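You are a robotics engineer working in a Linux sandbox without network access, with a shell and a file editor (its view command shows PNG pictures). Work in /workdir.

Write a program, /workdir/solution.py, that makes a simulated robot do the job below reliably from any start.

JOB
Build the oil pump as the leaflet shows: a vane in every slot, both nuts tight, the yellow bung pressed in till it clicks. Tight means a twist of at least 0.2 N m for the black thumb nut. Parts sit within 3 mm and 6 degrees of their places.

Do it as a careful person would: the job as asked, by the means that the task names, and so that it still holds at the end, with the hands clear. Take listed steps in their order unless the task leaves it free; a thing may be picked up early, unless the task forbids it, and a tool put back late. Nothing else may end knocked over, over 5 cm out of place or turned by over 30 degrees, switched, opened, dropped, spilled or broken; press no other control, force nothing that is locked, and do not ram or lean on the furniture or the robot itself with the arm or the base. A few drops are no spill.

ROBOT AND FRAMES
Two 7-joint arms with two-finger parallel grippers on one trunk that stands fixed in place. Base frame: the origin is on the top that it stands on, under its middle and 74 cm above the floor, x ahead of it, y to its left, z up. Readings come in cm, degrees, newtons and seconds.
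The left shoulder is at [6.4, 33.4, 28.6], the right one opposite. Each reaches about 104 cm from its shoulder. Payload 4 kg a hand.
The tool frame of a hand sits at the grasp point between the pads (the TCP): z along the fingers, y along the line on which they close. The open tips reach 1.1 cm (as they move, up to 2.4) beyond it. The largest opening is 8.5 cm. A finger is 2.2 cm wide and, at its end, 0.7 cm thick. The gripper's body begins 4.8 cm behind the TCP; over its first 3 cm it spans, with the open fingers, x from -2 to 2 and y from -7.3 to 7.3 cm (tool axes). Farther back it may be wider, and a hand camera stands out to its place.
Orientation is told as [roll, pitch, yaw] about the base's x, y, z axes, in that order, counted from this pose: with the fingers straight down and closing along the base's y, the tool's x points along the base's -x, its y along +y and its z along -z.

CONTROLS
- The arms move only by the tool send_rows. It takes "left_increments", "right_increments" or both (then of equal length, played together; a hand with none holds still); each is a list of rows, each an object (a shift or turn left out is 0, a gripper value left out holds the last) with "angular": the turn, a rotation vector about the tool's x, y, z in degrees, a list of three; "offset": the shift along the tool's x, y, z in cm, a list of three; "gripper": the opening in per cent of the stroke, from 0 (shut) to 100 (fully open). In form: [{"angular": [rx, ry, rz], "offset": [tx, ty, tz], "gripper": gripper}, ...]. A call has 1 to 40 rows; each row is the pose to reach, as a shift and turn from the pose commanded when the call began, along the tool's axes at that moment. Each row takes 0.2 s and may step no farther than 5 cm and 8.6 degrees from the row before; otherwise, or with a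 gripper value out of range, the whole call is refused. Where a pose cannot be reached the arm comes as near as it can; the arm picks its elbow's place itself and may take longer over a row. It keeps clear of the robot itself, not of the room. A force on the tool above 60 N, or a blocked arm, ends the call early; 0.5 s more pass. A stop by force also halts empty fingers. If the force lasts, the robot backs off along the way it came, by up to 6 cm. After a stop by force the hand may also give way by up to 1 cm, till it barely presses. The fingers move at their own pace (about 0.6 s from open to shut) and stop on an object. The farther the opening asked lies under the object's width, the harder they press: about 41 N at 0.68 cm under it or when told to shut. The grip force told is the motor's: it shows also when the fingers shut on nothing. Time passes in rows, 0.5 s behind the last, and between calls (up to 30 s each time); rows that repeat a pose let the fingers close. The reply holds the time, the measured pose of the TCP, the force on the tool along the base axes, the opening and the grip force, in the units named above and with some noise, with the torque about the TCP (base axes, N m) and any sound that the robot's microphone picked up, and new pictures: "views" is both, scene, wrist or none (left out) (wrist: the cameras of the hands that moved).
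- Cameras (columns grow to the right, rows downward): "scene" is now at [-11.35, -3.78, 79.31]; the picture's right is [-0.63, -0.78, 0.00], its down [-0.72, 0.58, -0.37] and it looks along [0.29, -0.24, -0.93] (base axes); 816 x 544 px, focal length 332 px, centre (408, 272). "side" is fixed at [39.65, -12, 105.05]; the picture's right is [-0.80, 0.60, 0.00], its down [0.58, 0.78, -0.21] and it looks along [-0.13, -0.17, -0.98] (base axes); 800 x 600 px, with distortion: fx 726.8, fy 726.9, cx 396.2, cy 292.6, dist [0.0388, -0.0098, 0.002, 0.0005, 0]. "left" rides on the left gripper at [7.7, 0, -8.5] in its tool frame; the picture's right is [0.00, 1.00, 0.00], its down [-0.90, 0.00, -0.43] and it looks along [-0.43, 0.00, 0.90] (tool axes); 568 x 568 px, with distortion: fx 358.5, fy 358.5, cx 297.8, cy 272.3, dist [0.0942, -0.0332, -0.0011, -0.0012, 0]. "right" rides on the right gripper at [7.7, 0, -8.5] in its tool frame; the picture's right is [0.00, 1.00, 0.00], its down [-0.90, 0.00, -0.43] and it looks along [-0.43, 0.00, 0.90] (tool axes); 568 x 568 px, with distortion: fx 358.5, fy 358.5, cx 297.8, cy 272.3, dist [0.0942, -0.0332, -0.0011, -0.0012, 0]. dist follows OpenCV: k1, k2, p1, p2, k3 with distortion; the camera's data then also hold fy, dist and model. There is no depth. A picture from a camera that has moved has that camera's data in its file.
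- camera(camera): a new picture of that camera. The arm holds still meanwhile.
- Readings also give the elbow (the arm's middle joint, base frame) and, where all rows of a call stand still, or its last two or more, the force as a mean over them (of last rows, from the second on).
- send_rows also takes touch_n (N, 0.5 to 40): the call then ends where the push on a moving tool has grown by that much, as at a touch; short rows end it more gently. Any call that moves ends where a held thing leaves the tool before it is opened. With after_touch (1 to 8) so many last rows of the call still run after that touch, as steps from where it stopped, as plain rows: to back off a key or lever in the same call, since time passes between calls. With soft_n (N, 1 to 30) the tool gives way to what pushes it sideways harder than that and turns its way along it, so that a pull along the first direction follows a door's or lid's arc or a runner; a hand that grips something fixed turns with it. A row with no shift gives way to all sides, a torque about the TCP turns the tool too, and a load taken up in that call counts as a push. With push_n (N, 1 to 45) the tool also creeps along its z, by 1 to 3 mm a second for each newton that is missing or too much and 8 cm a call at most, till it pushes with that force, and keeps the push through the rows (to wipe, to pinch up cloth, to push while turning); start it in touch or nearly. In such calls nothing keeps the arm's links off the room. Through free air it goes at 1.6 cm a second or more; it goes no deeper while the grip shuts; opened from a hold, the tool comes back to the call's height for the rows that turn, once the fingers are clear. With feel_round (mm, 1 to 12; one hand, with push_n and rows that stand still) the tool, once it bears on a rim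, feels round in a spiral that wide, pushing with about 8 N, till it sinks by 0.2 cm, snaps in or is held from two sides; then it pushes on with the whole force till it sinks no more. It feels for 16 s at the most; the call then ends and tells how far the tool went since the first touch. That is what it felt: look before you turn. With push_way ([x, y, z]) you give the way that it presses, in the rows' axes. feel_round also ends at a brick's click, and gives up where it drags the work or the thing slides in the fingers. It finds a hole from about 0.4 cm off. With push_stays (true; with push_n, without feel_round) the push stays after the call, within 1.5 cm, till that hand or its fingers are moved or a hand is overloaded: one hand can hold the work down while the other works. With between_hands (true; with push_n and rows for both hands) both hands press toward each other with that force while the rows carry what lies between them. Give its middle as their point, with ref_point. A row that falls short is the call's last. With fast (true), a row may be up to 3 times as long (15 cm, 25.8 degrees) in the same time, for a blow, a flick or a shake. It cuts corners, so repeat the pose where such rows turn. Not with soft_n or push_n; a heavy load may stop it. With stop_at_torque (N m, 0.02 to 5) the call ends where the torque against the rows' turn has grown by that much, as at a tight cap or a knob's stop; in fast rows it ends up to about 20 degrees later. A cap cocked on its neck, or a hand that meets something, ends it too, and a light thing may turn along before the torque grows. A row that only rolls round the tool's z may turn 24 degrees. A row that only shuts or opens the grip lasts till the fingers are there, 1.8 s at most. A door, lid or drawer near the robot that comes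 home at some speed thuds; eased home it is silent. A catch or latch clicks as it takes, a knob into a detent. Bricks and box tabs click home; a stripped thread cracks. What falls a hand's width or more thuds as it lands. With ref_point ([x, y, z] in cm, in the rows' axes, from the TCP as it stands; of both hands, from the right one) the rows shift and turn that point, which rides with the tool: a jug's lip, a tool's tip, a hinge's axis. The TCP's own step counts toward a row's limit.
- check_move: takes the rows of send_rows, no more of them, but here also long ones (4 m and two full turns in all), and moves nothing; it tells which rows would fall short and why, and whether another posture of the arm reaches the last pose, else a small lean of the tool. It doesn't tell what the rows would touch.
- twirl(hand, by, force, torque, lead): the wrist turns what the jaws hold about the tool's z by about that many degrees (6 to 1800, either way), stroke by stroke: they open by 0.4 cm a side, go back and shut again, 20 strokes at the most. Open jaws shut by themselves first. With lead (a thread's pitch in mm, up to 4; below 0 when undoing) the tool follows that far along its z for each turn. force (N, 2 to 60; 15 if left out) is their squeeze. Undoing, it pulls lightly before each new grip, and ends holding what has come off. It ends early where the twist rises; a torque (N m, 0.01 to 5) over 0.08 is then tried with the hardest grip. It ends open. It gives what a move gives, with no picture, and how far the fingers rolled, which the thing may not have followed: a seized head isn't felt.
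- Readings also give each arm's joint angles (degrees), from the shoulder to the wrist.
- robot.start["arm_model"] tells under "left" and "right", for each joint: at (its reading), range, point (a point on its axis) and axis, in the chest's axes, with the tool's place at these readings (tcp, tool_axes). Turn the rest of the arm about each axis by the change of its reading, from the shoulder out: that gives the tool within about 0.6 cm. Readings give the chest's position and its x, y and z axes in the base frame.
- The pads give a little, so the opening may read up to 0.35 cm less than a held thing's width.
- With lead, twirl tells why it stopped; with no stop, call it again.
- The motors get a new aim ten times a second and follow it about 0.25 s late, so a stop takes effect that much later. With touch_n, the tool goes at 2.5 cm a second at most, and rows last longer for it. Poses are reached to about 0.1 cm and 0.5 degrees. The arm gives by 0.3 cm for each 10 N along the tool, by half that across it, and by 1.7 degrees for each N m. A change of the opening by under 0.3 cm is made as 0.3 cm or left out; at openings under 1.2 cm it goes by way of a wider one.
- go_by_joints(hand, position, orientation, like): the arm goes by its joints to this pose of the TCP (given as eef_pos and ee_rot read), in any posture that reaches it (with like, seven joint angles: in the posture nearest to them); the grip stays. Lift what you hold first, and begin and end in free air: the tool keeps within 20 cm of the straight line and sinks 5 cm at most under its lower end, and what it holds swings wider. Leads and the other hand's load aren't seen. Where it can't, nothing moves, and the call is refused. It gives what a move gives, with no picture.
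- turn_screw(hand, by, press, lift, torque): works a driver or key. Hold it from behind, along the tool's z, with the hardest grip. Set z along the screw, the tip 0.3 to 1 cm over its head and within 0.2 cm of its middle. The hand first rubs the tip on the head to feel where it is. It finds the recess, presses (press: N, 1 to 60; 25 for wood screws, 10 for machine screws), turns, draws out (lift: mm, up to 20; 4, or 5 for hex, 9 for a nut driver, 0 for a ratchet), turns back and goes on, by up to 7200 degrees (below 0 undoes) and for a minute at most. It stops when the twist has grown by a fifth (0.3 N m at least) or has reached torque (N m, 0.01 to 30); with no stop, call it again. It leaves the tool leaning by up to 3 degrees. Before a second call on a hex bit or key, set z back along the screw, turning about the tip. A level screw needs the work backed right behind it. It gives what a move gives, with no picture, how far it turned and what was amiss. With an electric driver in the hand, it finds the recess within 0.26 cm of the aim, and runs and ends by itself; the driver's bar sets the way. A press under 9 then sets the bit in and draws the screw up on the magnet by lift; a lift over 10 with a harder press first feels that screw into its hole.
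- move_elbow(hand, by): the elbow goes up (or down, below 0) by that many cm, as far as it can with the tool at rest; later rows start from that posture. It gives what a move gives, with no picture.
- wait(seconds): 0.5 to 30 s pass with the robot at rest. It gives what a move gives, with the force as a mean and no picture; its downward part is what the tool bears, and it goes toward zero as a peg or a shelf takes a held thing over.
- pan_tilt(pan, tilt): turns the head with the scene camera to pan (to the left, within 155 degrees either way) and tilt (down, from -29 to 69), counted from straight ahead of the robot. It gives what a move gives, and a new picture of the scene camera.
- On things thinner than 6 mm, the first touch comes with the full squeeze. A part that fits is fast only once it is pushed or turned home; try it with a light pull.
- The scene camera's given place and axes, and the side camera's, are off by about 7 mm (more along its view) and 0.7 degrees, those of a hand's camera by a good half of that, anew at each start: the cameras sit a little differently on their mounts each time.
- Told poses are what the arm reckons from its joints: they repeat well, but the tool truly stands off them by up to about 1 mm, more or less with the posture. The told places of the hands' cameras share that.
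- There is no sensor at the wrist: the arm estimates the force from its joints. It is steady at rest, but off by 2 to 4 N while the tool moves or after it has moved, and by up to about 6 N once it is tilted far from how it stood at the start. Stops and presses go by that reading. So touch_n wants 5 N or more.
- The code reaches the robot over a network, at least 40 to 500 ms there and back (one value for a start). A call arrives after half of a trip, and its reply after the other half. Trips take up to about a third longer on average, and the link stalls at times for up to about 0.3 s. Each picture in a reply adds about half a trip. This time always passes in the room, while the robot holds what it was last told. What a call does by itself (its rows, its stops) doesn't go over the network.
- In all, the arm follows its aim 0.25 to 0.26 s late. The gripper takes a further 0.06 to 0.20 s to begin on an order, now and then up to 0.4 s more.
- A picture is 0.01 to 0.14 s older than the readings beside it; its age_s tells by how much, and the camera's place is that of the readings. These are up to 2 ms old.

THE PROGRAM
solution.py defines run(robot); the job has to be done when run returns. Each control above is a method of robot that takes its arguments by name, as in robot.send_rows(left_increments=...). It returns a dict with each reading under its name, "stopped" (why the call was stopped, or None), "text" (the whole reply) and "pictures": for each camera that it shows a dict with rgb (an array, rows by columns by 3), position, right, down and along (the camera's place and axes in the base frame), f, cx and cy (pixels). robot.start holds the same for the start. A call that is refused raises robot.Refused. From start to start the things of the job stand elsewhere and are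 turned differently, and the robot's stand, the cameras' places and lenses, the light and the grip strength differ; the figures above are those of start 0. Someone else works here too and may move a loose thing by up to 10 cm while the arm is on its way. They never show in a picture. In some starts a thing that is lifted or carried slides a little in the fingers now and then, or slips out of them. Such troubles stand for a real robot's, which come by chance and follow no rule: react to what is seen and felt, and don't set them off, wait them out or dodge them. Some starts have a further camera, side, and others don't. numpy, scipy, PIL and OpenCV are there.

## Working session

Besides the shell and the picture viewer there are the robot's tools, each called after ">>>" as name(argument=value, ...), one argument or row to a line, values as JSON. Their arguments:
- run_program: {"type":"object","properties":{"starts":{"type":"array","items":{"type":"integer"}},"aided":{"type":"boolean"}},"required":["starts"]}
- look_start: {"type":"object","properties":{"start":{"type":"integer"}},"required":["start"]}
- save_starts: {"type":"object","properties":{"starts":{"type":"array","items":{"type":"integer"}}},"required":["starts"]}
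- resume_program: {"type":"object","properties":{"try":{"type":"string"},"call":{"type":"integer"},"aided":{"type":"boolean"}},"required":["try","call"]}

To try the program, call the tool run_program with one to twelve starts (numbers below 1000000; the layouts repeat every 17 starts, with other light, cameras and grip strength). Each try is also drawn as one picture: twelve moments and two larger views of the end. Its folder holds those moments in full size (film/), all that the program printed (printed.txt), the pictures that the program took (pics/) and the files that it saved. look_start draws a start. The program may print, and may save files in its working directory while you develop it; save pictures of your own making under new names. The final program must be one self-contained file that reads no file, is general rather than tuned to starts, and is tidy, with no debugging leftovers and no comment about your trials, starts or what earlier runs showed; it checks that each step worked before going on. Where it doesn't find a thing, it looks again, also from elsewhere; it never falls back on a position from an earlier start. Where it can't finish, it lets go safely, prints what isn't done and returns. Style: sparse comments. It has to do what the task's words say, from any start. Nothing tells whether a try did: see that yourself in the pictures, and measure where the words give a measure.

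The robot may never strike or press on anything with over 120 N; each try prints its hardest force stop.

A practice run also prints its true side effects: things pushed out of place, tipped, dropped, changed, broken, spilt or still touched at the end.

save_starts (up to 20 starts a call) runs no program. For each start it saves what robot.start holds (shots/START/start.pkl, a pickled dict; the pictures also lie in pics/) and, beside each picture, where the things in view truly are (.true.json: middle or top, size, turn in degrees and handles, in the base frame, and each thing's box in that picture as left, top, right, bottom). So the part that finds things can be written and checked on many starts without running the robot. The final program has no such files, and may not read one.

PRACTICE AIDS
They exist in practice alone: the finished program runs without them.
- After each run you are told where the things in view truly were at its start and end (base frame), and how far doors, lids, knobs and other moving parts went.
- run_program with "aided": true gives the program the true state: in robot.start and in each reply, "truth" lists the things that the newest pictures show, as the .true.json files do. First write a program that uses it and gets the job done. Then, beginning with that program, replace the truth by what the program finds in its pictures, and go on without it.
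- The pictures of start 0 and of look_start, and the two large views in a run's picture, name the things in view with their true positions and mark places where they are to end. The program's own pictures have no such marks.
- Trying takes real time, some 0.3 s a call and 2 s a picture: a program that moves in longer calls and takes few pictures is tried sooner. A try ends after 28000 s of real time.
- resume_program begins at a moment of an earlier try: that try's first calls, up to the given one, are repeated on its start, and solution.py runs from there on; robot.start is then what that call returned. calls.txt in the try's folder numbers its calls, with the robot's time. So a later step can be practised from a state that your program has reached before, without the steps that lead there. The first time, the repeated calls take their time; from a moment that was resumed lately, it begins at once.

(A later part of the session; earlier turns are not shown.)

View /workdir/t.png

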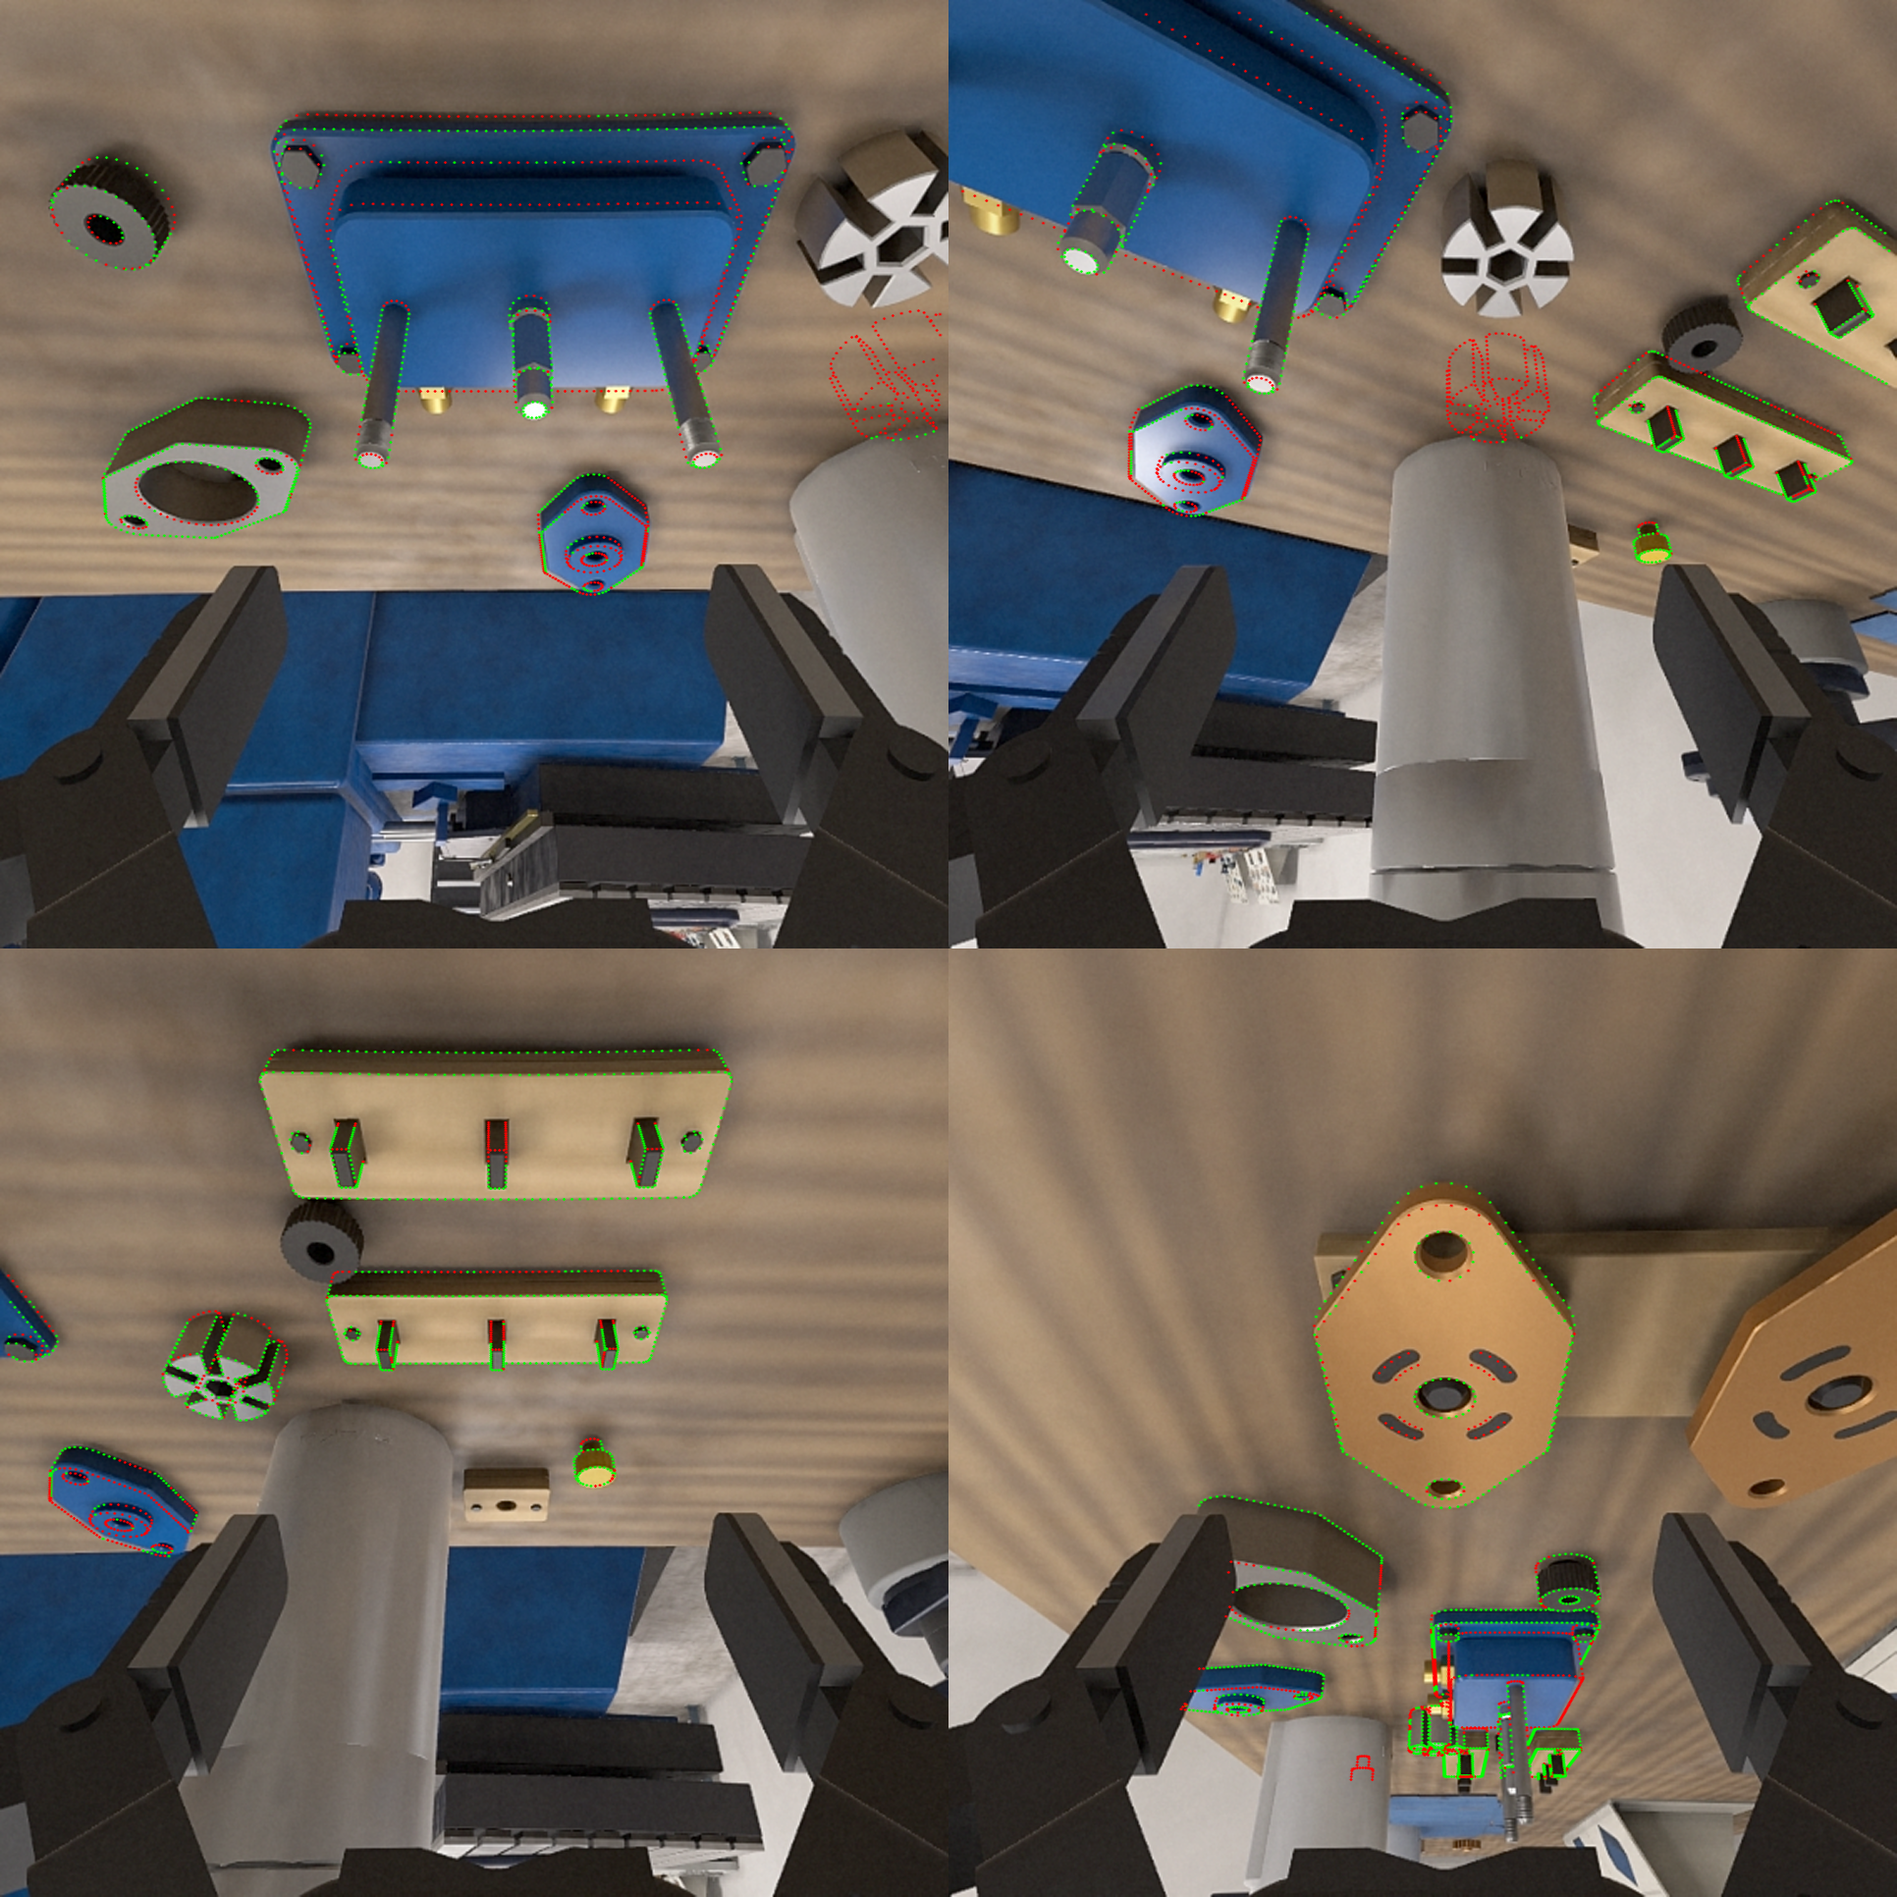

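```bash
cd /workdir && ls -la . src dev runs && wc -l src/* dev/*.py && cat src/a_geom.py src/b_kin.py
```

```text
.:
total 16156
drwxr-xr-x  8 agent agent    4096 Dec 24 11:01 .
drwxr-xr-x 22 root  root     4096 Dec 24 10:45 ..
drwxr-xr-x  2 agent agent    4096 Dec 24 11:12 dev
-rw-r--r--  1 agent agent 5290490 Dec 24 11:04 m0.png
-rw-r--r--  1 agent agent 3272151 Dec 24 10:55 m1.png
-rw-r--r--  1 agent agent 3678195 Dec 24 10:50 m2.png
drwxr-xr-x  2 agent agent    4096 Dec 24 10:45 pics
drwxr-xr-x  7 agent agent    4096 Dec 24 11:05 runs
drwxr-xr-x 19 agent agent    4096 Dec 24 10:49 shots
-rw-r--r--  1 agent agent    9639 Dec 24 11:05 solution.py
drwxr-xr-x  2 agent agent    4096 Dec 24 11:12 src
drwxr-xr-x  3 agent agent    4096 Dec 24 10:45 start0
-rw-r--r--  1 agent agent     804 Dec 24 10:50 summ.py
-rw-r--r--  1 agent agent 4250610 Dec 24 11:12 t.png

dev:
total 88
drwxr-xr-x 2 agent agent  4096 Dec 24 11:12 .
drwxr-xr-x 8 agent agent  4096 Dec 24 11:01 ..
-rw-r--r-- 1 agent agent  2976 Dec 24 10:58 ba0.py
-rw-r--r-- 1 agent agent  2301 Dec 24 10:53 base0.py
-rw-r--r-- 1 agent agent  1269 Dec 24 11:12 draw.py
-rw-r--r-- 1 agent agent  4429 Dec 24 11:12 fit3.pkl
-rw-r--r-- 1 agent agent  1284 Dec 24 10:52 k0.py
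-rw-r--r-- 1 agent agent   755 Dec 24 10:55 mont.py
-rw-r--r-- 1 agent agent   987 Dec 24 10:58 ortho0.py
-rw-r--r-- 1 agent agent  7535 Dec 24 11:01 t1.py
-rw-r--r-- 1 agent agent  3983 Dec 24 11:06 t2.py
-rw-r--r-- 1 agent agent 32002 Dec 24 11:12 t3.py
-rw-r--r-- 1 agent agent  2534 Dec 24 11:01 xb.py

runs:
total 28
drwxr-xr-x 7 agent agent 4096 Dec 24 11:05 .
drwxr-xr-x 8 agent agent 4096 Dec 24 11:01 ..
drwxr-xr-x 4 agent agent 4096 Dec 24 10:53 002_start2
drwxr-xr-x 4 agent agent 4096 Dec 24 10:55 003_start2
drwxr-xr-x 4 agent agent 4096 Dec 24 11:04 004_start0
drwxr-xr-x 4 agent agent 4096 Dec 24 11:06 005_start14
drwxr-xr-x 4 agent agent 4096 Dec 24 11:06 005_start8

src:
total 40
drwxr-xr-x 2 agent agent  4096 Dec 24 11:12 .
drwxr-xr-x 8 agent agent  4096 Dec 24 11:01 ..
-rw-r--r-- 1 agent agent  2921 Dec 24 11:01 a_geom.py
-rw-r--r-- 1 agent agent  3795 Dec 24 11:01 b_kin.py
-rw-r--r-- 1 agent agent 11731 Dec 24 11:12 c_shapes.py
-rw-r--r-- 1 agent agent 10921 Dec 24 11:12 d_vision.py
  114 src/a_geom.py
   71 src/b_kin.py
  242 src/c_shapes.py
  255 src/d_vision.py
   40 dev/ba0.py
   41 dev/base0.py
   20 dev/draw.py
   23 dev/k0.py
   14 dev/mont.py
   13 dev/ortho0.py
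  198 dev/t1.py
  130 dev/t2.py
  719 dev/t3.py
   37 dev/xb.py
 1917 total
"""Builds the oil pump: port plate, rotor, cam ring, six vanes, port plate, cover, two thumb nuts, bung.

Lengths are in cm and angles in degrees. A pose is a 4x4 matrix in the robot's base frame.
"""
import itertools

import cv2
import numpy as np
from scipy import ndimage, spatial
from scipy.spatial.transform import Rotation

UP = np.array([0., 0., 1.])
DOWN = np.diag([-1., 1., -1.])


class Trouble(Exception):
    """A step didn't work; it may be tried again."""


class Slipped(Trouble):
    """The held part has left the fingers."""


def unit(v):
    v = np.asarray(v, float)
    return v / np.maximum(np.linalg.norm(v, axis=-1, keepdims=True), 1e-12)


def about(axis, angle):
    """Rotation matrices about a main axis (0, 1 or 2); the angle may be an array."""
    a = np.radians(angle)
    R = np.zeros(np.shape(a) + (3, 3))
    i, j = (axis + 1) % 3, (axis + 2) % 3
    R[..., axis, axis] = 1
    R[..., i, i] = R[..., j, j] = np.cos(a)
    R[..., j, i] = np.sin(a)
    R[..., i, j] = -np.sin(a)
    return R


def turn(vector):
    return Rotation.from_rotvec(np.array(vector, float), degrees=True).as_matrix()


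def turn_of(R):
    return Rotation.from_matrix(R).as_rotvec(degrees=True)


def pose(p=(0, 0, 0), R=np.eye(3)):
    p, R = np.asarray(p, float), np.asarray(R, float)
    T = np.zeros(np.broadcast_shapes(p.shape[:-1], R.shape[:-2]) + (4, 4))
    T[..., :3, :3], T[..., :3, 3], T[..., 3, 3] = R, p, 1
    return T


def flat(x, y, z=0., yaw=0.):
    return pose([x, y, z], about(2, yaw))


def inv(T):
    R = np.swapaxes(T[..., :3, :3], -1, -2)
    return pose(-(R @ T[..., :3, 3:])[..., 0], R)


def apply(T, points):
    return np.asarray(points, float) @ np.swapaxes(T[..., :3, :3], -1, -2) + (
        T[..., None, :3, 3] if np.ndim(points) > 1 else T[..., :3, 3])


def shifted(T, d):
    T = np.array(T)
    T[..., :3, 3] += d
    return T


def swung(T, centre, angle):
    """The pose turned about the vertical through a point."""
    return pose(centre) @ pose(R=about(2, angle)) @ pose(-np.asarray(centre)) @ T


def gap(A, B):
    return np.linalg.norm(A[:3, 3] - B[:3, 3]), np.linalg.norm(turn_of(A[:3, :3].T @ B[:3, :3]))


def between(A, B, share):
    share = np.asarray(share, float)[..., None]
    return pose(A[:3, 3] + share * (B[:3, 3] - A[:3, 3]), A[:3, :3] @ turn(share * turn_of(A[:3, :3].T @ B[:3, :3])))


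def wrap(a, period=360.):
    return (a + period / 2) % period - period / 2


def heading(v):
    return np.degrees(np.arctan2(v[..., 1], v[..., 0]))


def yaw_of(T):
    return heading(T[..., :3, 0])


def tilt_of(T):
    return np.degrees(np.arccos(np.clip(T[..., 2, 2], -1, 1)))


def leaning(toward, lean):
    """Tool axes with the wrist leaning toward a heading, level jaws and the camera on the upper side."""
    return about(2, toward) @ about(1, lean) @ DOWN


def pairs(*values):
    return [g.ravel() for g in np.meshgrid(*values, indexing='ij')]


class Chain:
    """Kinematics of one arm, from the model that the robot gives."""

    def __init__(self, model, chest):
        point, axis, tcp = np.array(model['point'], float), unit(model['axis']), np.array(model['tcp'], float)
        for i, angle in enumerate(model['at']):
            R = turn(-angle * axis[i])
            point[i + 1:] = (point[i + 1:] - point[i]) @ R.T + point[i]
            axis[i + 1:] = axis[i + 1:] @ R.T
            tcp = R @ (tcp - point[i]) + point[i]
        self.sign = np.sign(axis[:, 1] + axis[:, 2])
        self.shoulder = np.array([point[0, 0], point[0, 1], point[1, 2]]) + chest
        self.side = point[2, 1] - point[0, 1], point[6, 1] - point[2, 1]
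        self.upper, self.fore, self.hand = point[3, 2] - point[1, 2], point[5, 2] - point[3, 2], tcp[2] - point[5, 2]
        self.low, self.high = np.array(model['range'], float).T

    def frames(self, q):
        """Poses of shoulder, elbow, wrist and tool."""
        a = np.moveaxis(np.asarray(q, float) * self.sign, -1, 0)
        shoulder = pose(self.shoulder, about(2, a[0]) @ about(1, a[1]))
        elbow = shoulder @ pose([0, self.side[0], self.upper], about(2, a[2]) @ about(1, a[3]))
        elbow = elbow @ pose([0, self.side[1], 0])
        wrist = elbow @ pose([0, 0, self.fore], about(2, a[4]) @ about(1, a[5]))
        return shoulder, elbow, wrist, wrist @ pose([0, 0, self.hand], about(2, a[6] + 180))

    def tool(self, q):
        return self.frames(q)[3]

    def solve(self, T, swivel, flip=1):
        """Elbow-up joint angles for tool poses, given joint 3 and the sign of joint 6; nan if out of reach."""
        (a, b), l1, l2 = self.side, self.upper, self.fore
        w = T[..., :3, 3] - self.hand * T[..., :3, 2] - self.shoulder
        q3 = np.radians(swivel * self.sign[2]) + 0 * w[..., 0]
        A, B = 2 * l1 * l2, 2 * a * l2 * np.sin(q3)
        C = (w ** 2).sum(-1) - a * a - b * b - l1 * l1 - l2 * l2 - 2 * a * b * np.cos(q3)
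        with np.errstate(invalid='ignore'):
            q4 = np.arctan2(B, A) + np.arccos(C / np.hypot(A, B))
            x = l2 * np.sin(q4) * np.cos(q3) - b * np.sin(q3)
            y = a + l2 * np.sin(q4) * np.sin(q3) + b * np.cos(q3)
            out = np.sqrt(w[..., 0] ** 2 + w[..., 1] ** 2 - y * y)
        q2 = np.arctan2(out, w[..., 2]) - np.arctan2(x, l1 + l2 * np.cos(q4))
        q1 = np.arctan2(w[..., 1], w[..., 0]) - np.arctan2(y, out)
        arm = np.degrees([q1, q2, q3, q4])
        R = about(2, arm[0]) @ about(1, arm[1]) @ about(2, arm[2]) @ about(1, arm[3])
        M = np.swapaxes(R, -1, -2) @ T[..., :3, :3]
        wrist = np.degrees([np.arctan2(flip * M[..., 1, 2], flip * M[..., 0, 2]),
                            flip * np.arccos(np.clip(M[..., 2, 2], -1, 1)),
                            np.arctan2(-flip * M[..., 2, 1], flip * M[..., 2, 0])])
        return wrap(np.moveaxis(np.concatenate([arm, wrist]), 0, -1) * self.sign)

    def slack(self, q):
        """Degrees left to the nearest joint limit."""
        return np.nan_to_num(np.minimum(q - self.low, self.high - q).min(-1), nan=-99)

    def jacobian(self, q):
        T = self.tool(np.vstack([q, q + 0.01 * np.eye(7)]))
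        shift = T[1:, :3, 3] - T[0, :3, 3]
        return np.hstack([shift, turn_of(T[1:, :3, :3] @ T[0, :3, :3].T)]).T / 0.01

    def follow(self, q, poses):
        """Joint angles along a path of tool poses, each reached with the least joint motion."""
        path = []
        for T in poses:
            for _ in range(3):
                now, J = self.tool(q), self.jacobian(q)
                miss = np.concatenate([T[:3, 3] - now[:3, 3], turn_of(T[:3, :3] @ now[:3, :3].T)])
                q = q + J.T @ np.linalg.solve(J @ J.T + 1e-4 * np.eye(6), miss)
            path.append(q)
```

```bash
cd /workdir && cat src/c_shapes.py src/d_vision.py
```

```text
class Solid:
    """A convex body: its face planes, and points along its edges with the faces that meet there."""

    def __init__(self, corners, step=0.25):
        hull = spatial.ConvexHull(corners)
        self.corners = hull.points[hull.vertices]
        self.planes = np.unique(hull.equations.round(4), axis=0)
        self.centre = (self.corners.min(0) + self.corners.max(0)) / 2
        self.radius = np.linalg.norm(self.corners - self.centre, axis=1).max()
        edges = []
        for i, k in zip(*np.nonzero(hull.neighbors > np.arange(len(hull.neighbors))[:, None])):
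            n1, n2 = hull.equations[i, :3], hull.equations[hull.neighbors[i, k], :3]
            if n1 @ n2 < 0.9995:
                edges.append(edge(*hull.points[np.delete(hull.simplices[i], k)], n1, n2, step))
        self.edges = np.vstack(edges)

    def distance(self, points):
        return (points @ self.planes[:, :3].T + self.planes[:, 3]).max(-1)

    def hides(self, eye, points):
        start = self.planes[:, :3] @ eye + self.planes[:, 3] + 0.01
        rate = (points - eye) @ self.planes[:, :3].T
        t = -start / np.where(abs(rate) < 1e-9, 1e-9, rate)
        enter, leave = np.where(rate < 0, t, 0).max(1), np.where(rate >= 0, t, 1).min(1)
        return (np.minimum(leave, 1) - enter) * np.linalg.norm(points - eye, axis=1) > 0.02


def edge(a, b, n1, n2, step=0.25):
    """Rows of point, direction, two face normals, length and whether the edge shows as a crease."""
    length = np.linalg.norm(b - a)
    n = max(1, round(length / step))
    crease = n1 is n2 or n1 @ n2 < 0.3 or (n1 @ n2 < 0.9 and max(abs(n1[2]), abs(n2[2])) > 0.99)
    rest = np.concatenate([(b - a) / length, n1, n2, [length / n, crease]])
    return np.hstack([a + np.outer((np.arange(n) + 0.5) / n, b - a), np.tile(rest, (n, 1))])


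def mark(outline, z, face=1, closed=True):
    points, normal = np.c_[outline, np.full(len(outline), z)], UP * face
    ends = zip(points, np.roll(points, -1, 0)) if closed else zip(points, points[1:])
    return np.vstack([edge(a, b, normal, normal) for a, b in ends])


def circle(r, centre=(0, 0), n=24, start=0., end=360.):
    a = np.radians(np.linspace(start, end, n, endpoint=end - start < 360))
    return np.c_[np.cos(a), np.sin(a)] * r + centre


def rounded(length, width, r, centre=(0, 0)):
    signs = (1, 1), (-1, 1), (-1, -1), (1, -1)
    return np.vstack([circle(r, (sx * (length / 2 - r), sy * (width / 2 - r)), 5, 90 * i, 90 * i + 90)
                      for i, (sx, sy) in enumerate(signs)]) + centre


def spun(points, angle):
    return points @ about(2, angle)[:2, :2].T


def prism(outline, low, high, bevel=0., step=0.25):
    side = unit(np.roll(outline, -1, 0) - outline) @ [[0, -1], [1, 0]]
    out = side + np.roll(side, 1, 0)
    inset = outline - bevel * out / (out * side).sum(1, keepdims=True)
    rings = (outline, low), (outline, high - bevel), (inset, high)
    return Solid(np.vstack([np.c_[xy, np.full(len(xy), z)] for xy, z in rings]), step)


def box(low, high, T=np.eye(4), step=0.25):
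    return Solid(apply(T, list(itertools.product(*zip(low, high)))), step)


def rod(a, b, r, step=2.):
    along = unit(np.subtract(b, a))
    u = unit(np.cross(along, [0.3, 0.9, 0.1]))
    rim = circle(r, n=16) @ [u, np.cross(along, u)]
    return Solid(np.vstack([rim + a, rim + b]), step)


class Shape:
    """A thing's solids, the marks on its faces, and spots that show its colour."""

    def __init__(self, solids, marks=(), spots=()):
        self.solids, self.spots = solids, np.array(spots, float).reshape(-1, 3)
        self.edges = np.vstack([s.edges for s in solids] + list(marks))
        self.corners = np.vstack([s.corners for s in solids])
        self.low, self.high = self.corners.min(0), self.corners.max(0)
        self.centre = (self.low + self.high) / 2
        self.radius = np.linalg.norm(self.corners - self.centre, axis=1).max()
        points = np.vstack([self.corners, self.edges[:, :3]])
        self.cloud = points[np.unique((points / 0.3).round(), axis=0, return_index=True)[1]]


STUD = 4.0
DECK = 2.6
STUD_TOP = 8.35
SHAFT_TOP = 6.65
PIN_TOP = 1.9
RACK_FLOOR = 0.6
RACK_TOP = 1.4
RACK_PITCH = 4.2
SLOT = 1.47
THREAD = 0.125
D = dict(bl=14., bw=8.6, br=0.9, bz=0.6, bb=0.1, tl=11., tw=6.8, tr=1., tz=2.6, tb=0.1, sr=0.4, st=8.35, sb=0.12, ht=6.65, hr=0.48, hb=0.17,
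         hx=6.2, hy=3.42, hh=0.58, hz=1.1, fx=2.15, fw=2.7, fr=1.1, pb=0.05, ph=0.55, pc=0.72, ki=1.3, ko=1.72, ka=23., kb=62.,
         rb=0.05, ra=2.5, rw=2.2, rh=0.52, ct=1.2, cb=0.1, cr=1.43, ch=0.55, cc=0.66, rr=2.05, sw=0.29, si=0.85, rx=0.62,
         vl=0.55, vt=0.24, vh=2.3, vb=0.03, nr=1.28, nh=1.5, nb=0.05, ni=0.42, gr=1., gs=0.55, gz=1., gb=0.1, kl=12.6, kw=3.6, kz=1.4, kx=5.65, kh=0.3)


def flange():
    tip = circle(D['fr'], (STUD, 0), 9, -56, 56)
    half = np.vstack([[[D['fx'], -D['fw']]], tip, [[D['fx'], D['fw']]]])
    return np.vstack([half, -half])


def on_faces(outlines, height):
    return [mark(o, z, face) for o in outlines for z, face in ((height, 1), (0, -1))]


def make_shapes():
    d = type('D', (), D)
    both = -1, 1
    cheeks = [(sx * x, sy * y) for x, y in ((2.9, 0.9), (2.3, 1.9), (3.2, 1.3)) for sx in both for sy in both]
    kidney = np.vstack([circle(d.ko, n=6, start=d.ka, end=d.kb), circle(d.ki, n=6, start=d.kb, end=d.ka)])
    kidneys = [mark(arc * (sx, sy), 0.6, closed=False) for arc in (kidney[:6], kidney[6:]) for sx in both for sy in both]
    edge_angle = np.degrees(np.arcsin(d.sw / d.rr))
    lobe = np.vstack([[[d.si, d.sw]], circle(d.rr, n=7, start=edge_angle, end=60 - edge_angle),
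                      spun(np.array([[d.si, -d.sw]]), 60)])
    slot_end = np.array([[d.si, -d.sw], [d.si, d.sw]])
    six = range(0, 360, 60)

    def at(points, z):
        return np.c_[points, np.full(len(points), z)]

    def eyes(r):
        return [circle(r, (s * STUD, 0), 16) for s in both]

    def bolt(r, x, y, low, high):
        return prism(circle(r, (x, y), 6), low, high)

    return {
        'body': Shape(
            [prism(rounded(d.bl, d.bw, d.br), 0, d.bz, d.bb), prism(rounded(d.tl, d.tw, d.tr), d.bz, d.tz, d.tb),
             prism(circle(0.6, n=16), d.tz, d.tz + 0.6), prism(circle(0.577, n=6, start=30, end=390), d.tz + 0.6, d.tz + 3),
             prism(circle(d.hr, n=16), d.tz + 3, d.ht, d.hb)]
            + [prism(circle(d.sr, (s * STUD, 0), 16), d.tz, d.st, d.sb) for s in both]
            + [bolt(d.hh, sx * d.hx, sy * d.hy, d.bz, d.hz) for sx in both for sy in both],
            spots=at(np.array(cheeks) * 1.4, d.tz)),
        'unions': Shape([rod((s * 3.4, -3.4, 1.6), (s * 3.4, -5.1, 1.6), 0.6, 0.25) for s in both],
                        spots=[(s * 3.4, y, 2.22) for s in both for y in (-3.9, -4.3, -4.7)]),
        'plate': Shape([prism(flange(), 0, 0.6, d.pb)], on_faces(eyes(d.ph) + [circle(d.pc)], 0.6) + kidneys,
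                       at(cheeks, 0.6)),
        'ring': Shape([prism(flange(), 0, 2.4, d.rb)], on_faces(eyes(d.rh) + [circle((d.ra, d.rw), n=48)], 2.4),
                      at(cheeks, 2.4)),
        'cover': Shape([prism(flange(), 0, d.ct, d.cb), prism(circle(d.cr), d.ct, 1.7, 0.05)],
                       on_faces(eyes(d.ch), d.ct) + [mark(circle(d.cc), 1.7)], at(cheeks, d.ct)),
        'rotor': Shape([prism(spun(lobe, a), 0, 2.4) for a in six],
                       on_faces([circle(d.rx, n=6, start=30, end=390)], 2.4)
                       + [mark(spun(slot_end, a), 2.4, closed=False) for a in six],
                       at(circle(1.5, n=6, start=30, end=390), 2.4)),
        'vane': Shape([prism(np.array([[1, 1], [-1, 1], [-1, -1], [1, -1]]) * (d.vl, d.vt), 0, d.vh, step=0.12)],
                      spots=[(x, 0, d.vh) for x in (-0.3, 0, 0.3)]
                      + [(0, s * d.vt, z) for s in both for z in (1.2, 1.6, 2)]),
        'nut': Shape([prism(circle(d.nr, n=32), 0, d.nh, d.nb)], on_faces([circle(d.ni, n=16)], d.nh),
                     np.vstack([at(circle(0.85, n=8), d.nh), at(circle(0.85, n=8), 0), at(circle(d.nr + 0.02, n=8), 0.75)])),
        'bung': Shape([prism(circle(d.gr), d.gz, 2, d.gb), prism(circle(d.gs, n=16), 0, d.gz)],
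                      spots=np.vstack([at(circle(0.5, n=6), 2), at(circle(d.gr + 0.02, n=8), 1.5), at(circle(0.3, n=3), 0)])),
        'rack': Shape([prism(rounded(d.kl, d.kw, 0.3), 0, d.kz)] + [bolt(d.kh, s * d.kx, 0, d.kz, d.kz + 0.2) for s in both],
                      spots=at([(x, y) for x in (-2.1, 2.1) for y in (-1, 0, 1)], d.kz)),
        'block': Shape([prism(rounded(4.8, 3.6, 0.3), 0, 1.4)], [mark(circle(0.6), 1.4)],
                       at([(x, y) for x in (-1.2, 1.2) for y in (-1.1, 1.1)], 1.4)),
        'pin': Shape([prism(rounded(5, 9, 0.2), 0, 0.8), prism(circle(1., n=12), 0.8, PIN_TOP), prism(circle(0.5, n=12), PIN_TOP, 2.5)]),
    }


SHAPES = make_shapes()


def tip_reach(opening):
    """How far the finger tips reach beyond the TCP."""
    return np.sqrt(5.72 ** 2 - (opening / 2 - 0.55) ** 2) - 3.32


class Hand:
    """The gripper at one opening, as boxes in the tool frame."""
    known = {}

    def __init__(self, opening):
        y, tip = opening / 2, tip_reach(opening)
        crank = np.array([5.4 + 0.11 * opening, -6.3 - 0.27 * opening])
        boxes = []

        def link(a, b, half_x, r):
            a, b = np.array(a), np.array(b)
            R = about(0, np.degrees(np.arctan2(b[1] - a[1], b[0] - a[0])))
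            boxes.append((pose([0, *(a + b) / 2], R), [half_x, np.linalg.norm(b - a) / 2 + 0.7 * r, r]))

        def block(x0, x1, y0, y1, z0, z1):
            boxes.append((pose([(x0 + x1) / 2, (y0 + y1) / 2, (z0 + z1) / 2]), [(x1 - x0) / 2, abs(y1 - y0) / 2, (z1 - z0) / 2]))

        for s in (1, -1):
            block(-1.1, 1.1, s * y, s * (y + 0.65), tip - 3.75, tip)
        for s in (1, -1):
            block(-1.1, 1.1, s * (y + 0.5), s * (y + 1.25), tip - 4.3, tip - 0.7)
            link((s * (y + 0.7), tip - 4.45), (s * 1.3, -7.7), 1.95, 0.65)
            link((s * (y + 0.8), tip - 4.5), (s * (y + 2.6), tip - 5.1), 1.35, 0.6)
            link((s * (y + 2.55), tip - 5.1), (s * crank[0], crank[1]), 1.35, 0.65)
            link((s * crank[0], crank[1]), (s * 3, -8.4), 0.8, 0.6)
        block(-2, 2, -2.2, 2.2, -7, -4.8)
        block(-2, 2, -3.8, 3.8, -9.5, -6.5)
        block(-3.6, 3.6, -3.6, 3.6, -24, -9.3)
        block(-5.8, -3.6, -1.7, 1.7, -12.5, -8.2)
        block(3.6, 8.3, -4.7, 4.7, -16.2, -13.8)
        boxes.append((pose([8.15, 0, -9.75], about(1, -25.6)), [1.55, 1.4, 1.25]))
        self.poses, self.half = np.array([b[0] for b in boxes]), np.array([b[1] for b in boxes])
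        self.solids = [box(-h, h, T, 1.) for T, h in zip(self.poses, self.half)]
        points = np.vstack([np.vstack([s.corners, s.edges[:, :3]]) for s in self.solids])
        self.cloud = points[np.unique((points / 0.5).round(), axis=0, return_index=True)[1]]
        self.pads = Shape([box(-h, h, T) for T, h in zip(self.poses[:2], self.half[:2])])
        self.front = Shape(self.solids[:14])

    @classmethod
    def at(cls, opening):
        key = round(float(np.clip(opening, 0, 8.5)) * 20)
        if key not in cls.known:
            cls.known[key] = cls(key / 20)
        return cls.known[key]


def box_distance(poses, half, points):
    """Distance of the nearest point from each box."""
    over = abs((points - poses[:, None, :3, 3]) @ poses[:, :3, :3]) - half[:, None]
    return (np.linalg.norm(np.maximum(over, 0), axis=2) + np.minimum(over.max(2), 0)).min(1)


class Thing:
    def __init__(self, kind, T, shape=None, fixed=False):
        self.kind, self.T, self.fixed = kind, T, fixed
        self.shape = shape or SHAPES[kind]

    @property
    def centre(self):
        return apply(self.T, self.shape.centre)


MOUNT = pose([7.7, 0, -8.5], about(1, -25.6) @ about(2, 90))


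class Lens:
    """How a camera truly sits against its told place."""

    def __init__(self):
        self.error = np.zeros(6)

    @property
    def T(self):
        return nudge(self.error)


def nudge(six):
    return pose(six[:3], turn(six[3:]))


class View:
    def __init__(self, picture, lens=None, tool=None, opening=None):
        self.lens, self.tool, self.opening = lens or Lens(), tool, opening
        u, _, v = np.linalg.svd(np.array([picture['right'], picture['down'], picture['along']], float).T)
        self.told = pose(picture['position'], u @ v)
        self.jitter = np.zeros(6)
        self.focal = np.array([picture['f'], picture.get('fy', picture['f'])], float)
        self.middle = np.array([picture['cx'], picture['cy']], float)
        self.dist = np.array(picture.get('dist', np.zeros(5)), float)
        self.rgb = np.ascontiguousarray(picture['rgb'][..., :3])
        self.size = np.array(self.rgb.shape[1::-1])
        self._layers = None

    @property
    def T(self):
        return self.told @ nudge(self.lens.error + self.jitter)

    @property
    def layers(self):
        """The smoothed picture and its two slopes."""
        if self._layers is None:
            image = cv2.GaussianBlur(self.rgb.astype(np.float32), (0, 0), 0.7)
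            self._layers = (image, cv2.Sobel(image, -1, 1, 0) / 8, cv2.Sobel(image, -1, 0, 1) / 8)
        return self._layers

    def project(self, points):
        c = apply(inv(self.T), points)
        x, y = np.moveaxis(np.clip(c[..., :2] / np.maximum(c[..., 2:], 1e-3), -1.5, 1.5), -1, 0)
        k1, k2, p1, p2, k3 = self.dist
        r = x * x + y * y
        s = np.minimum(r, 2)
        k = 1 + s * (k1 + s * (k2 + s * k3))
        bent = [x * k + 2 * p1 * x * y + p2 * (r + 2 * x * x), y * k + 2 * p2 * x * y + p1 * (r + 2 * y * y)]
        return np.stack(bent, -1) * self.focal + self.middle

    def inside(self, uv, margin=4):
        return ((uv > margin) & (uv < self.size - 1 - margin)).all(-1)

    def sample(self, uv, layer=0):
        maps = np.ascontiguousarray(uv, np.float32).reshape(len(uv), -1, 2)
        return cv2.remap(self.layers[layer], maps, None, cv2.INTER_LINEAR,
                         borderMode=cv2.BORDER_REPLICATE).reshape(uv.shape[:-1] + (3,))

    def hand(self):
        return [] if self.tool is None else [Thing('hand', self.tool, Hand.at(self.opening).front)]

    def sees(self, points, things):
        """Which points lie in the picture with nothing in front of them."""
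        seen = self.inside(self.project(points))
        return seen & ~hidden(self.T[:3, 3], points, things, seen)

    def mask(self, things):
        """Where the picture shows none of these things."""
        free = np.ones(self.rgb.shape[:2], np.uint8)
        for thing in things:
            for solid in thing.shape.solids:
                points = apply(thing.T, np.vstack([solid.corners, solid.edges[:, :3]]))
                points = points[apply(inv(self.T), points)[:, 2] > 0.5]
                if len(points) > 2:
                    cv2.fillConvexPoly(free, cv2.convexHull(self.project(points).astype(np.int32)), 0)
        return cv2.erode(free, np.ones((7, 7), np.uint8))


def hidden(eye, points, things, among=None):
    out = np.zeros(len(points), bool)
    index = np.arange(len(points)) if among is None else np.flatnonzero(among)
    rays = unit(points - eye)

    def passing(index, centre, radius):
        to = centre - eye
        return index[to @ to - np.maximum(rays[index] @ to, 0) ** 2 < radius ** 2]

    for thing in things:
        near = passing(index, thing.centre, thing.shape.radius)
        if len(near):
            back = inv(thing.T)
            for solid in thing.shape.solids:
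                i = passing(near[~out[near]], apply(thing.T, solid.centre), solid.radius)
                if len(i):
                    out[i] = solid.hides(apply(back, eye), apply(back, points[i]))
    return out


class Trace:
    """The edges of one thing that a view can show, and where the picture has them."""

    def __init__(self, view, thing, others=()):
        self.view, self.thing = view, thing
        e = thing.shape.edges
        to_eye = unit(apply(inv(thing.T), view.T[:3, 3]) - e[:, :3])
        a, b = (e[:, 6:9] * to_eye).sum(1), (e[:, 9:12] * to_eye).sum(1)
        outline = (a > 0) != (b > 0)
        e = e[outline | ((e[:, 13] > 0) & (np.minimum(a, b) > 0.1))]
        others = [t for t in others if t is not thing]
        points = apply(thing.T, e[:, :3])
        seen = view.sees(points, [thing] + others)
        if view.tool is not None and thing.kind != 'pads' and seen.any():
            for side in ((0.08, 0.08, 0), (-0.08, -0.08, 0), (0.08, -0.08, 0)):
                seen &= ~hidden(view.T[:3, 3], points + view.T[:3, :3] @ side, view.hand(), seen)
        self.edges = e[seen]
        self.update()
        self.share = np.minimum(self.stretch * self.edges[:, 12] / 4, 1)
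        self.target, self.weight = self.uv, 0 * self.share

    def update(self):
        self.points = apply(self.thing.T, self.edges[:, :3])
        self.uv = self.view.project(self.points)
        along = self.view.project(self.points + 0.01 * self.edges[:, 3:6] @ self.thing.T[:3, :3].T) - self.uv
        self.stretch = np.linalg.norm(along, axis=1) / 0.01
        self.normal = unit(along) @ [[0, 1], [-1, 0]]

    def strength(self, uv):
        """How clearly the picture has an edge that runs the right way at these places."""
        gx, gy = self.view.sample(uv, 1), self.view.sample(uv, 2)
        nx, ny = self.normal[:, 0, None, None], self.normal[:, 1, None, None]
        across, along = np.linalg.norm(gx * nx + gy * ny, axis=2), np.linalg.norm(gx * ny - gy * nx, axis=2)
        return np.maximum(across - 0.7 * along, 0)

    def match(self, reach):
        if not len(self.edges):
            return
        self.update()
        offsets = np.arange(-np.ceil(reach * 2) - 1, np.ceil(reach * 2) + 2) / 2
        s = self.strength(self.uv[:, None] + offsets[:, None] * self.normal[:, None])
        peak = (s[:, 1:-1] >= s[:, :-2]) & (s[:, 1:-1] > s[:, 2:])
        clear = s[:, 1:-1] ** 2 / (s[:, 1:-1] ** 2 + 36)
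        rank = peak * clear * s[:, 1:-1] ** 0.3 * np.exp(-(offsets[1:-1] / reach) ** 2)
        row, i = np.arange(len(s)), rank.argmax(1)
        left, mid, right = s[row, i], s[row, i + 1], s[row, i + 2]
        offset = offsets[i + 1] + 0.25 * np.clip((left - right) / np.minimum(left - 2 * mid + right, -1e-6), -1, 1)
        self.target = self.uv + offset[:, None] * self.normal
        self.weight = self.share * (peak * clear)[row, i]

    def misses(self):
        self.update()
        return ((self.uv - self.target) * self.normal).sum(1)

    def pull(self):
        """How each miss changes as its point moves along the base axes."""
        T = self.view.T
        c = apply(inv(T), self.points)
        g = self.normal * self.view.focal / c[:, 2:]
        return np.c_[g, -(g * c[:, :2]).sum(1) / c[:, 2]] @ T[:3, :3].T

    def agreement(self):
        self.match(2)
        return (self.weight * np.exp(-(self.misses() / 1.3) ** 2)).sum(), self.share.sum()


def levers(points, pull, T):
    """How the misses change with shifts and turns of a frame, along its own axes."""
    R = T[:3, :3]
    return np.hstack([pull @ R, np.radians(np.cross(points - T[:3, 3], pull)) @ R])


ON_TABLE = (3, 3, 0.03, 0.05, 0.05, 30)


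def refine(traces, freedom, reaches=(5, 3, 2, 1.5), axes=None, prior=None):
    """Moves things, lenses and views till model and picture edges meet.

    freedom maps each of them to the spread of its three shifts and turns; things move along the given axes.
    """
    axes = np.eye(3) if axes is None else axes
    keys = list(freedom)
    slot = {key: slice(6 * i, 6 * i + 6) for i, key in enumerate(keys)}
    stiffness = 1 / np.concatenate([np.array(freedom[k], float) for k in keys]) ** 2
    moved = np.concatenate([k.error if isinstance(k, Lens) else k.jitter if isinstance(k, View) else np.zeros(6)
                            for k in keys])
    traces = [t for t in traces if len(t.edges)]
    H = np.diag(stiffness)
    for reach in reaches:
        if reach:
            for trace in traces:
                trace.match(reach)
        for _ in range(3):
            H, g = np.diag(stiffness), stiffness * moved
            for trace in traces:
                miss, pull = trace.misses(), trace.pull()
                weight = trace.weight / (1 + (miss / (0.4 * (reach or 20))) ** 2) ** 2
                camera = -levers(trace.points, pull, trace.view.T)
                blocks = [(slot[k], J) for k, J in (
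                    (trace.thing, levers(trace.points, pull, pose(trace.thing.centre, axes))),
                    (trace.view, camera), (trace.view.lens, camera)) if k in slot]
                for i, A in blocks:
                    g[i] += A.T @ (weight * miss)
                    for j, B in blocks:
                        H[i, j] += A.T @ (weight[:, None] * B)
            step = -np.linalg.solve(H, g)
            moved += step
            for key in keys:
                d = step[slot[key]]
                if isinstance(key, Lens):
                    key.error = key.error + d
                elif isinstance(key, View):
                    key.jitter = key.jitter + d
                else:
                    frame = pose(key.centre, axes)
                    key.T = frame @ nudge(d) @ inv(frame) @ key.T
    spread = np.sqrt(np.diag(np.linalg.inv(H)))
    return {key: spread[slot[key]] for key in keys}


def agreement(traces):
    """The share of the expected edges that the pictures show."""
    found, expected = np.sum([t.agreement() for t in traces if len(t.edges)] + [(0, 2)], axis=0)
    return found / expected


def lock_on(traces, thing, moves):
    """Puts the thing at the one of many moves (poses in the base frame) that suits the pictures best."""
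    score = np.zeros(len(moves))
    for trace in traces:
        if len(trace.edges):
            trace.update()
            uv = trace.view.project(apply(moves, trace.points)).swapaxes(0, 1)
            s = trace.strength(uv) * trace.view.inside(uv)
            score += trace.share @ (s / (s + 6))
    thing.T = moves[score.argmax()] @ thing.T


def slides(centre, reach, step, turns=(0,)):
    x, y, a = pairs(*[np.arange(-reach, reach + 1e-6, step)] * 2, turns)
    return pose(np.c_[x, y, 0 * x] + centre, about(2, a)) @ pose(-centre)


def colour(views, thing, others=()):
    """The thing's typical colour in these views, or None."""
    found = []
    for view in views:
        points = apply(thing.T, thing.shape.spots)
        points = points[view.sees(points, [thing, *others, *view.hand()])]
        if len(points):
            found.append(view.sample(view.project(points)))
    return np.median(np.vstack(found), axis=0) if found else None
```

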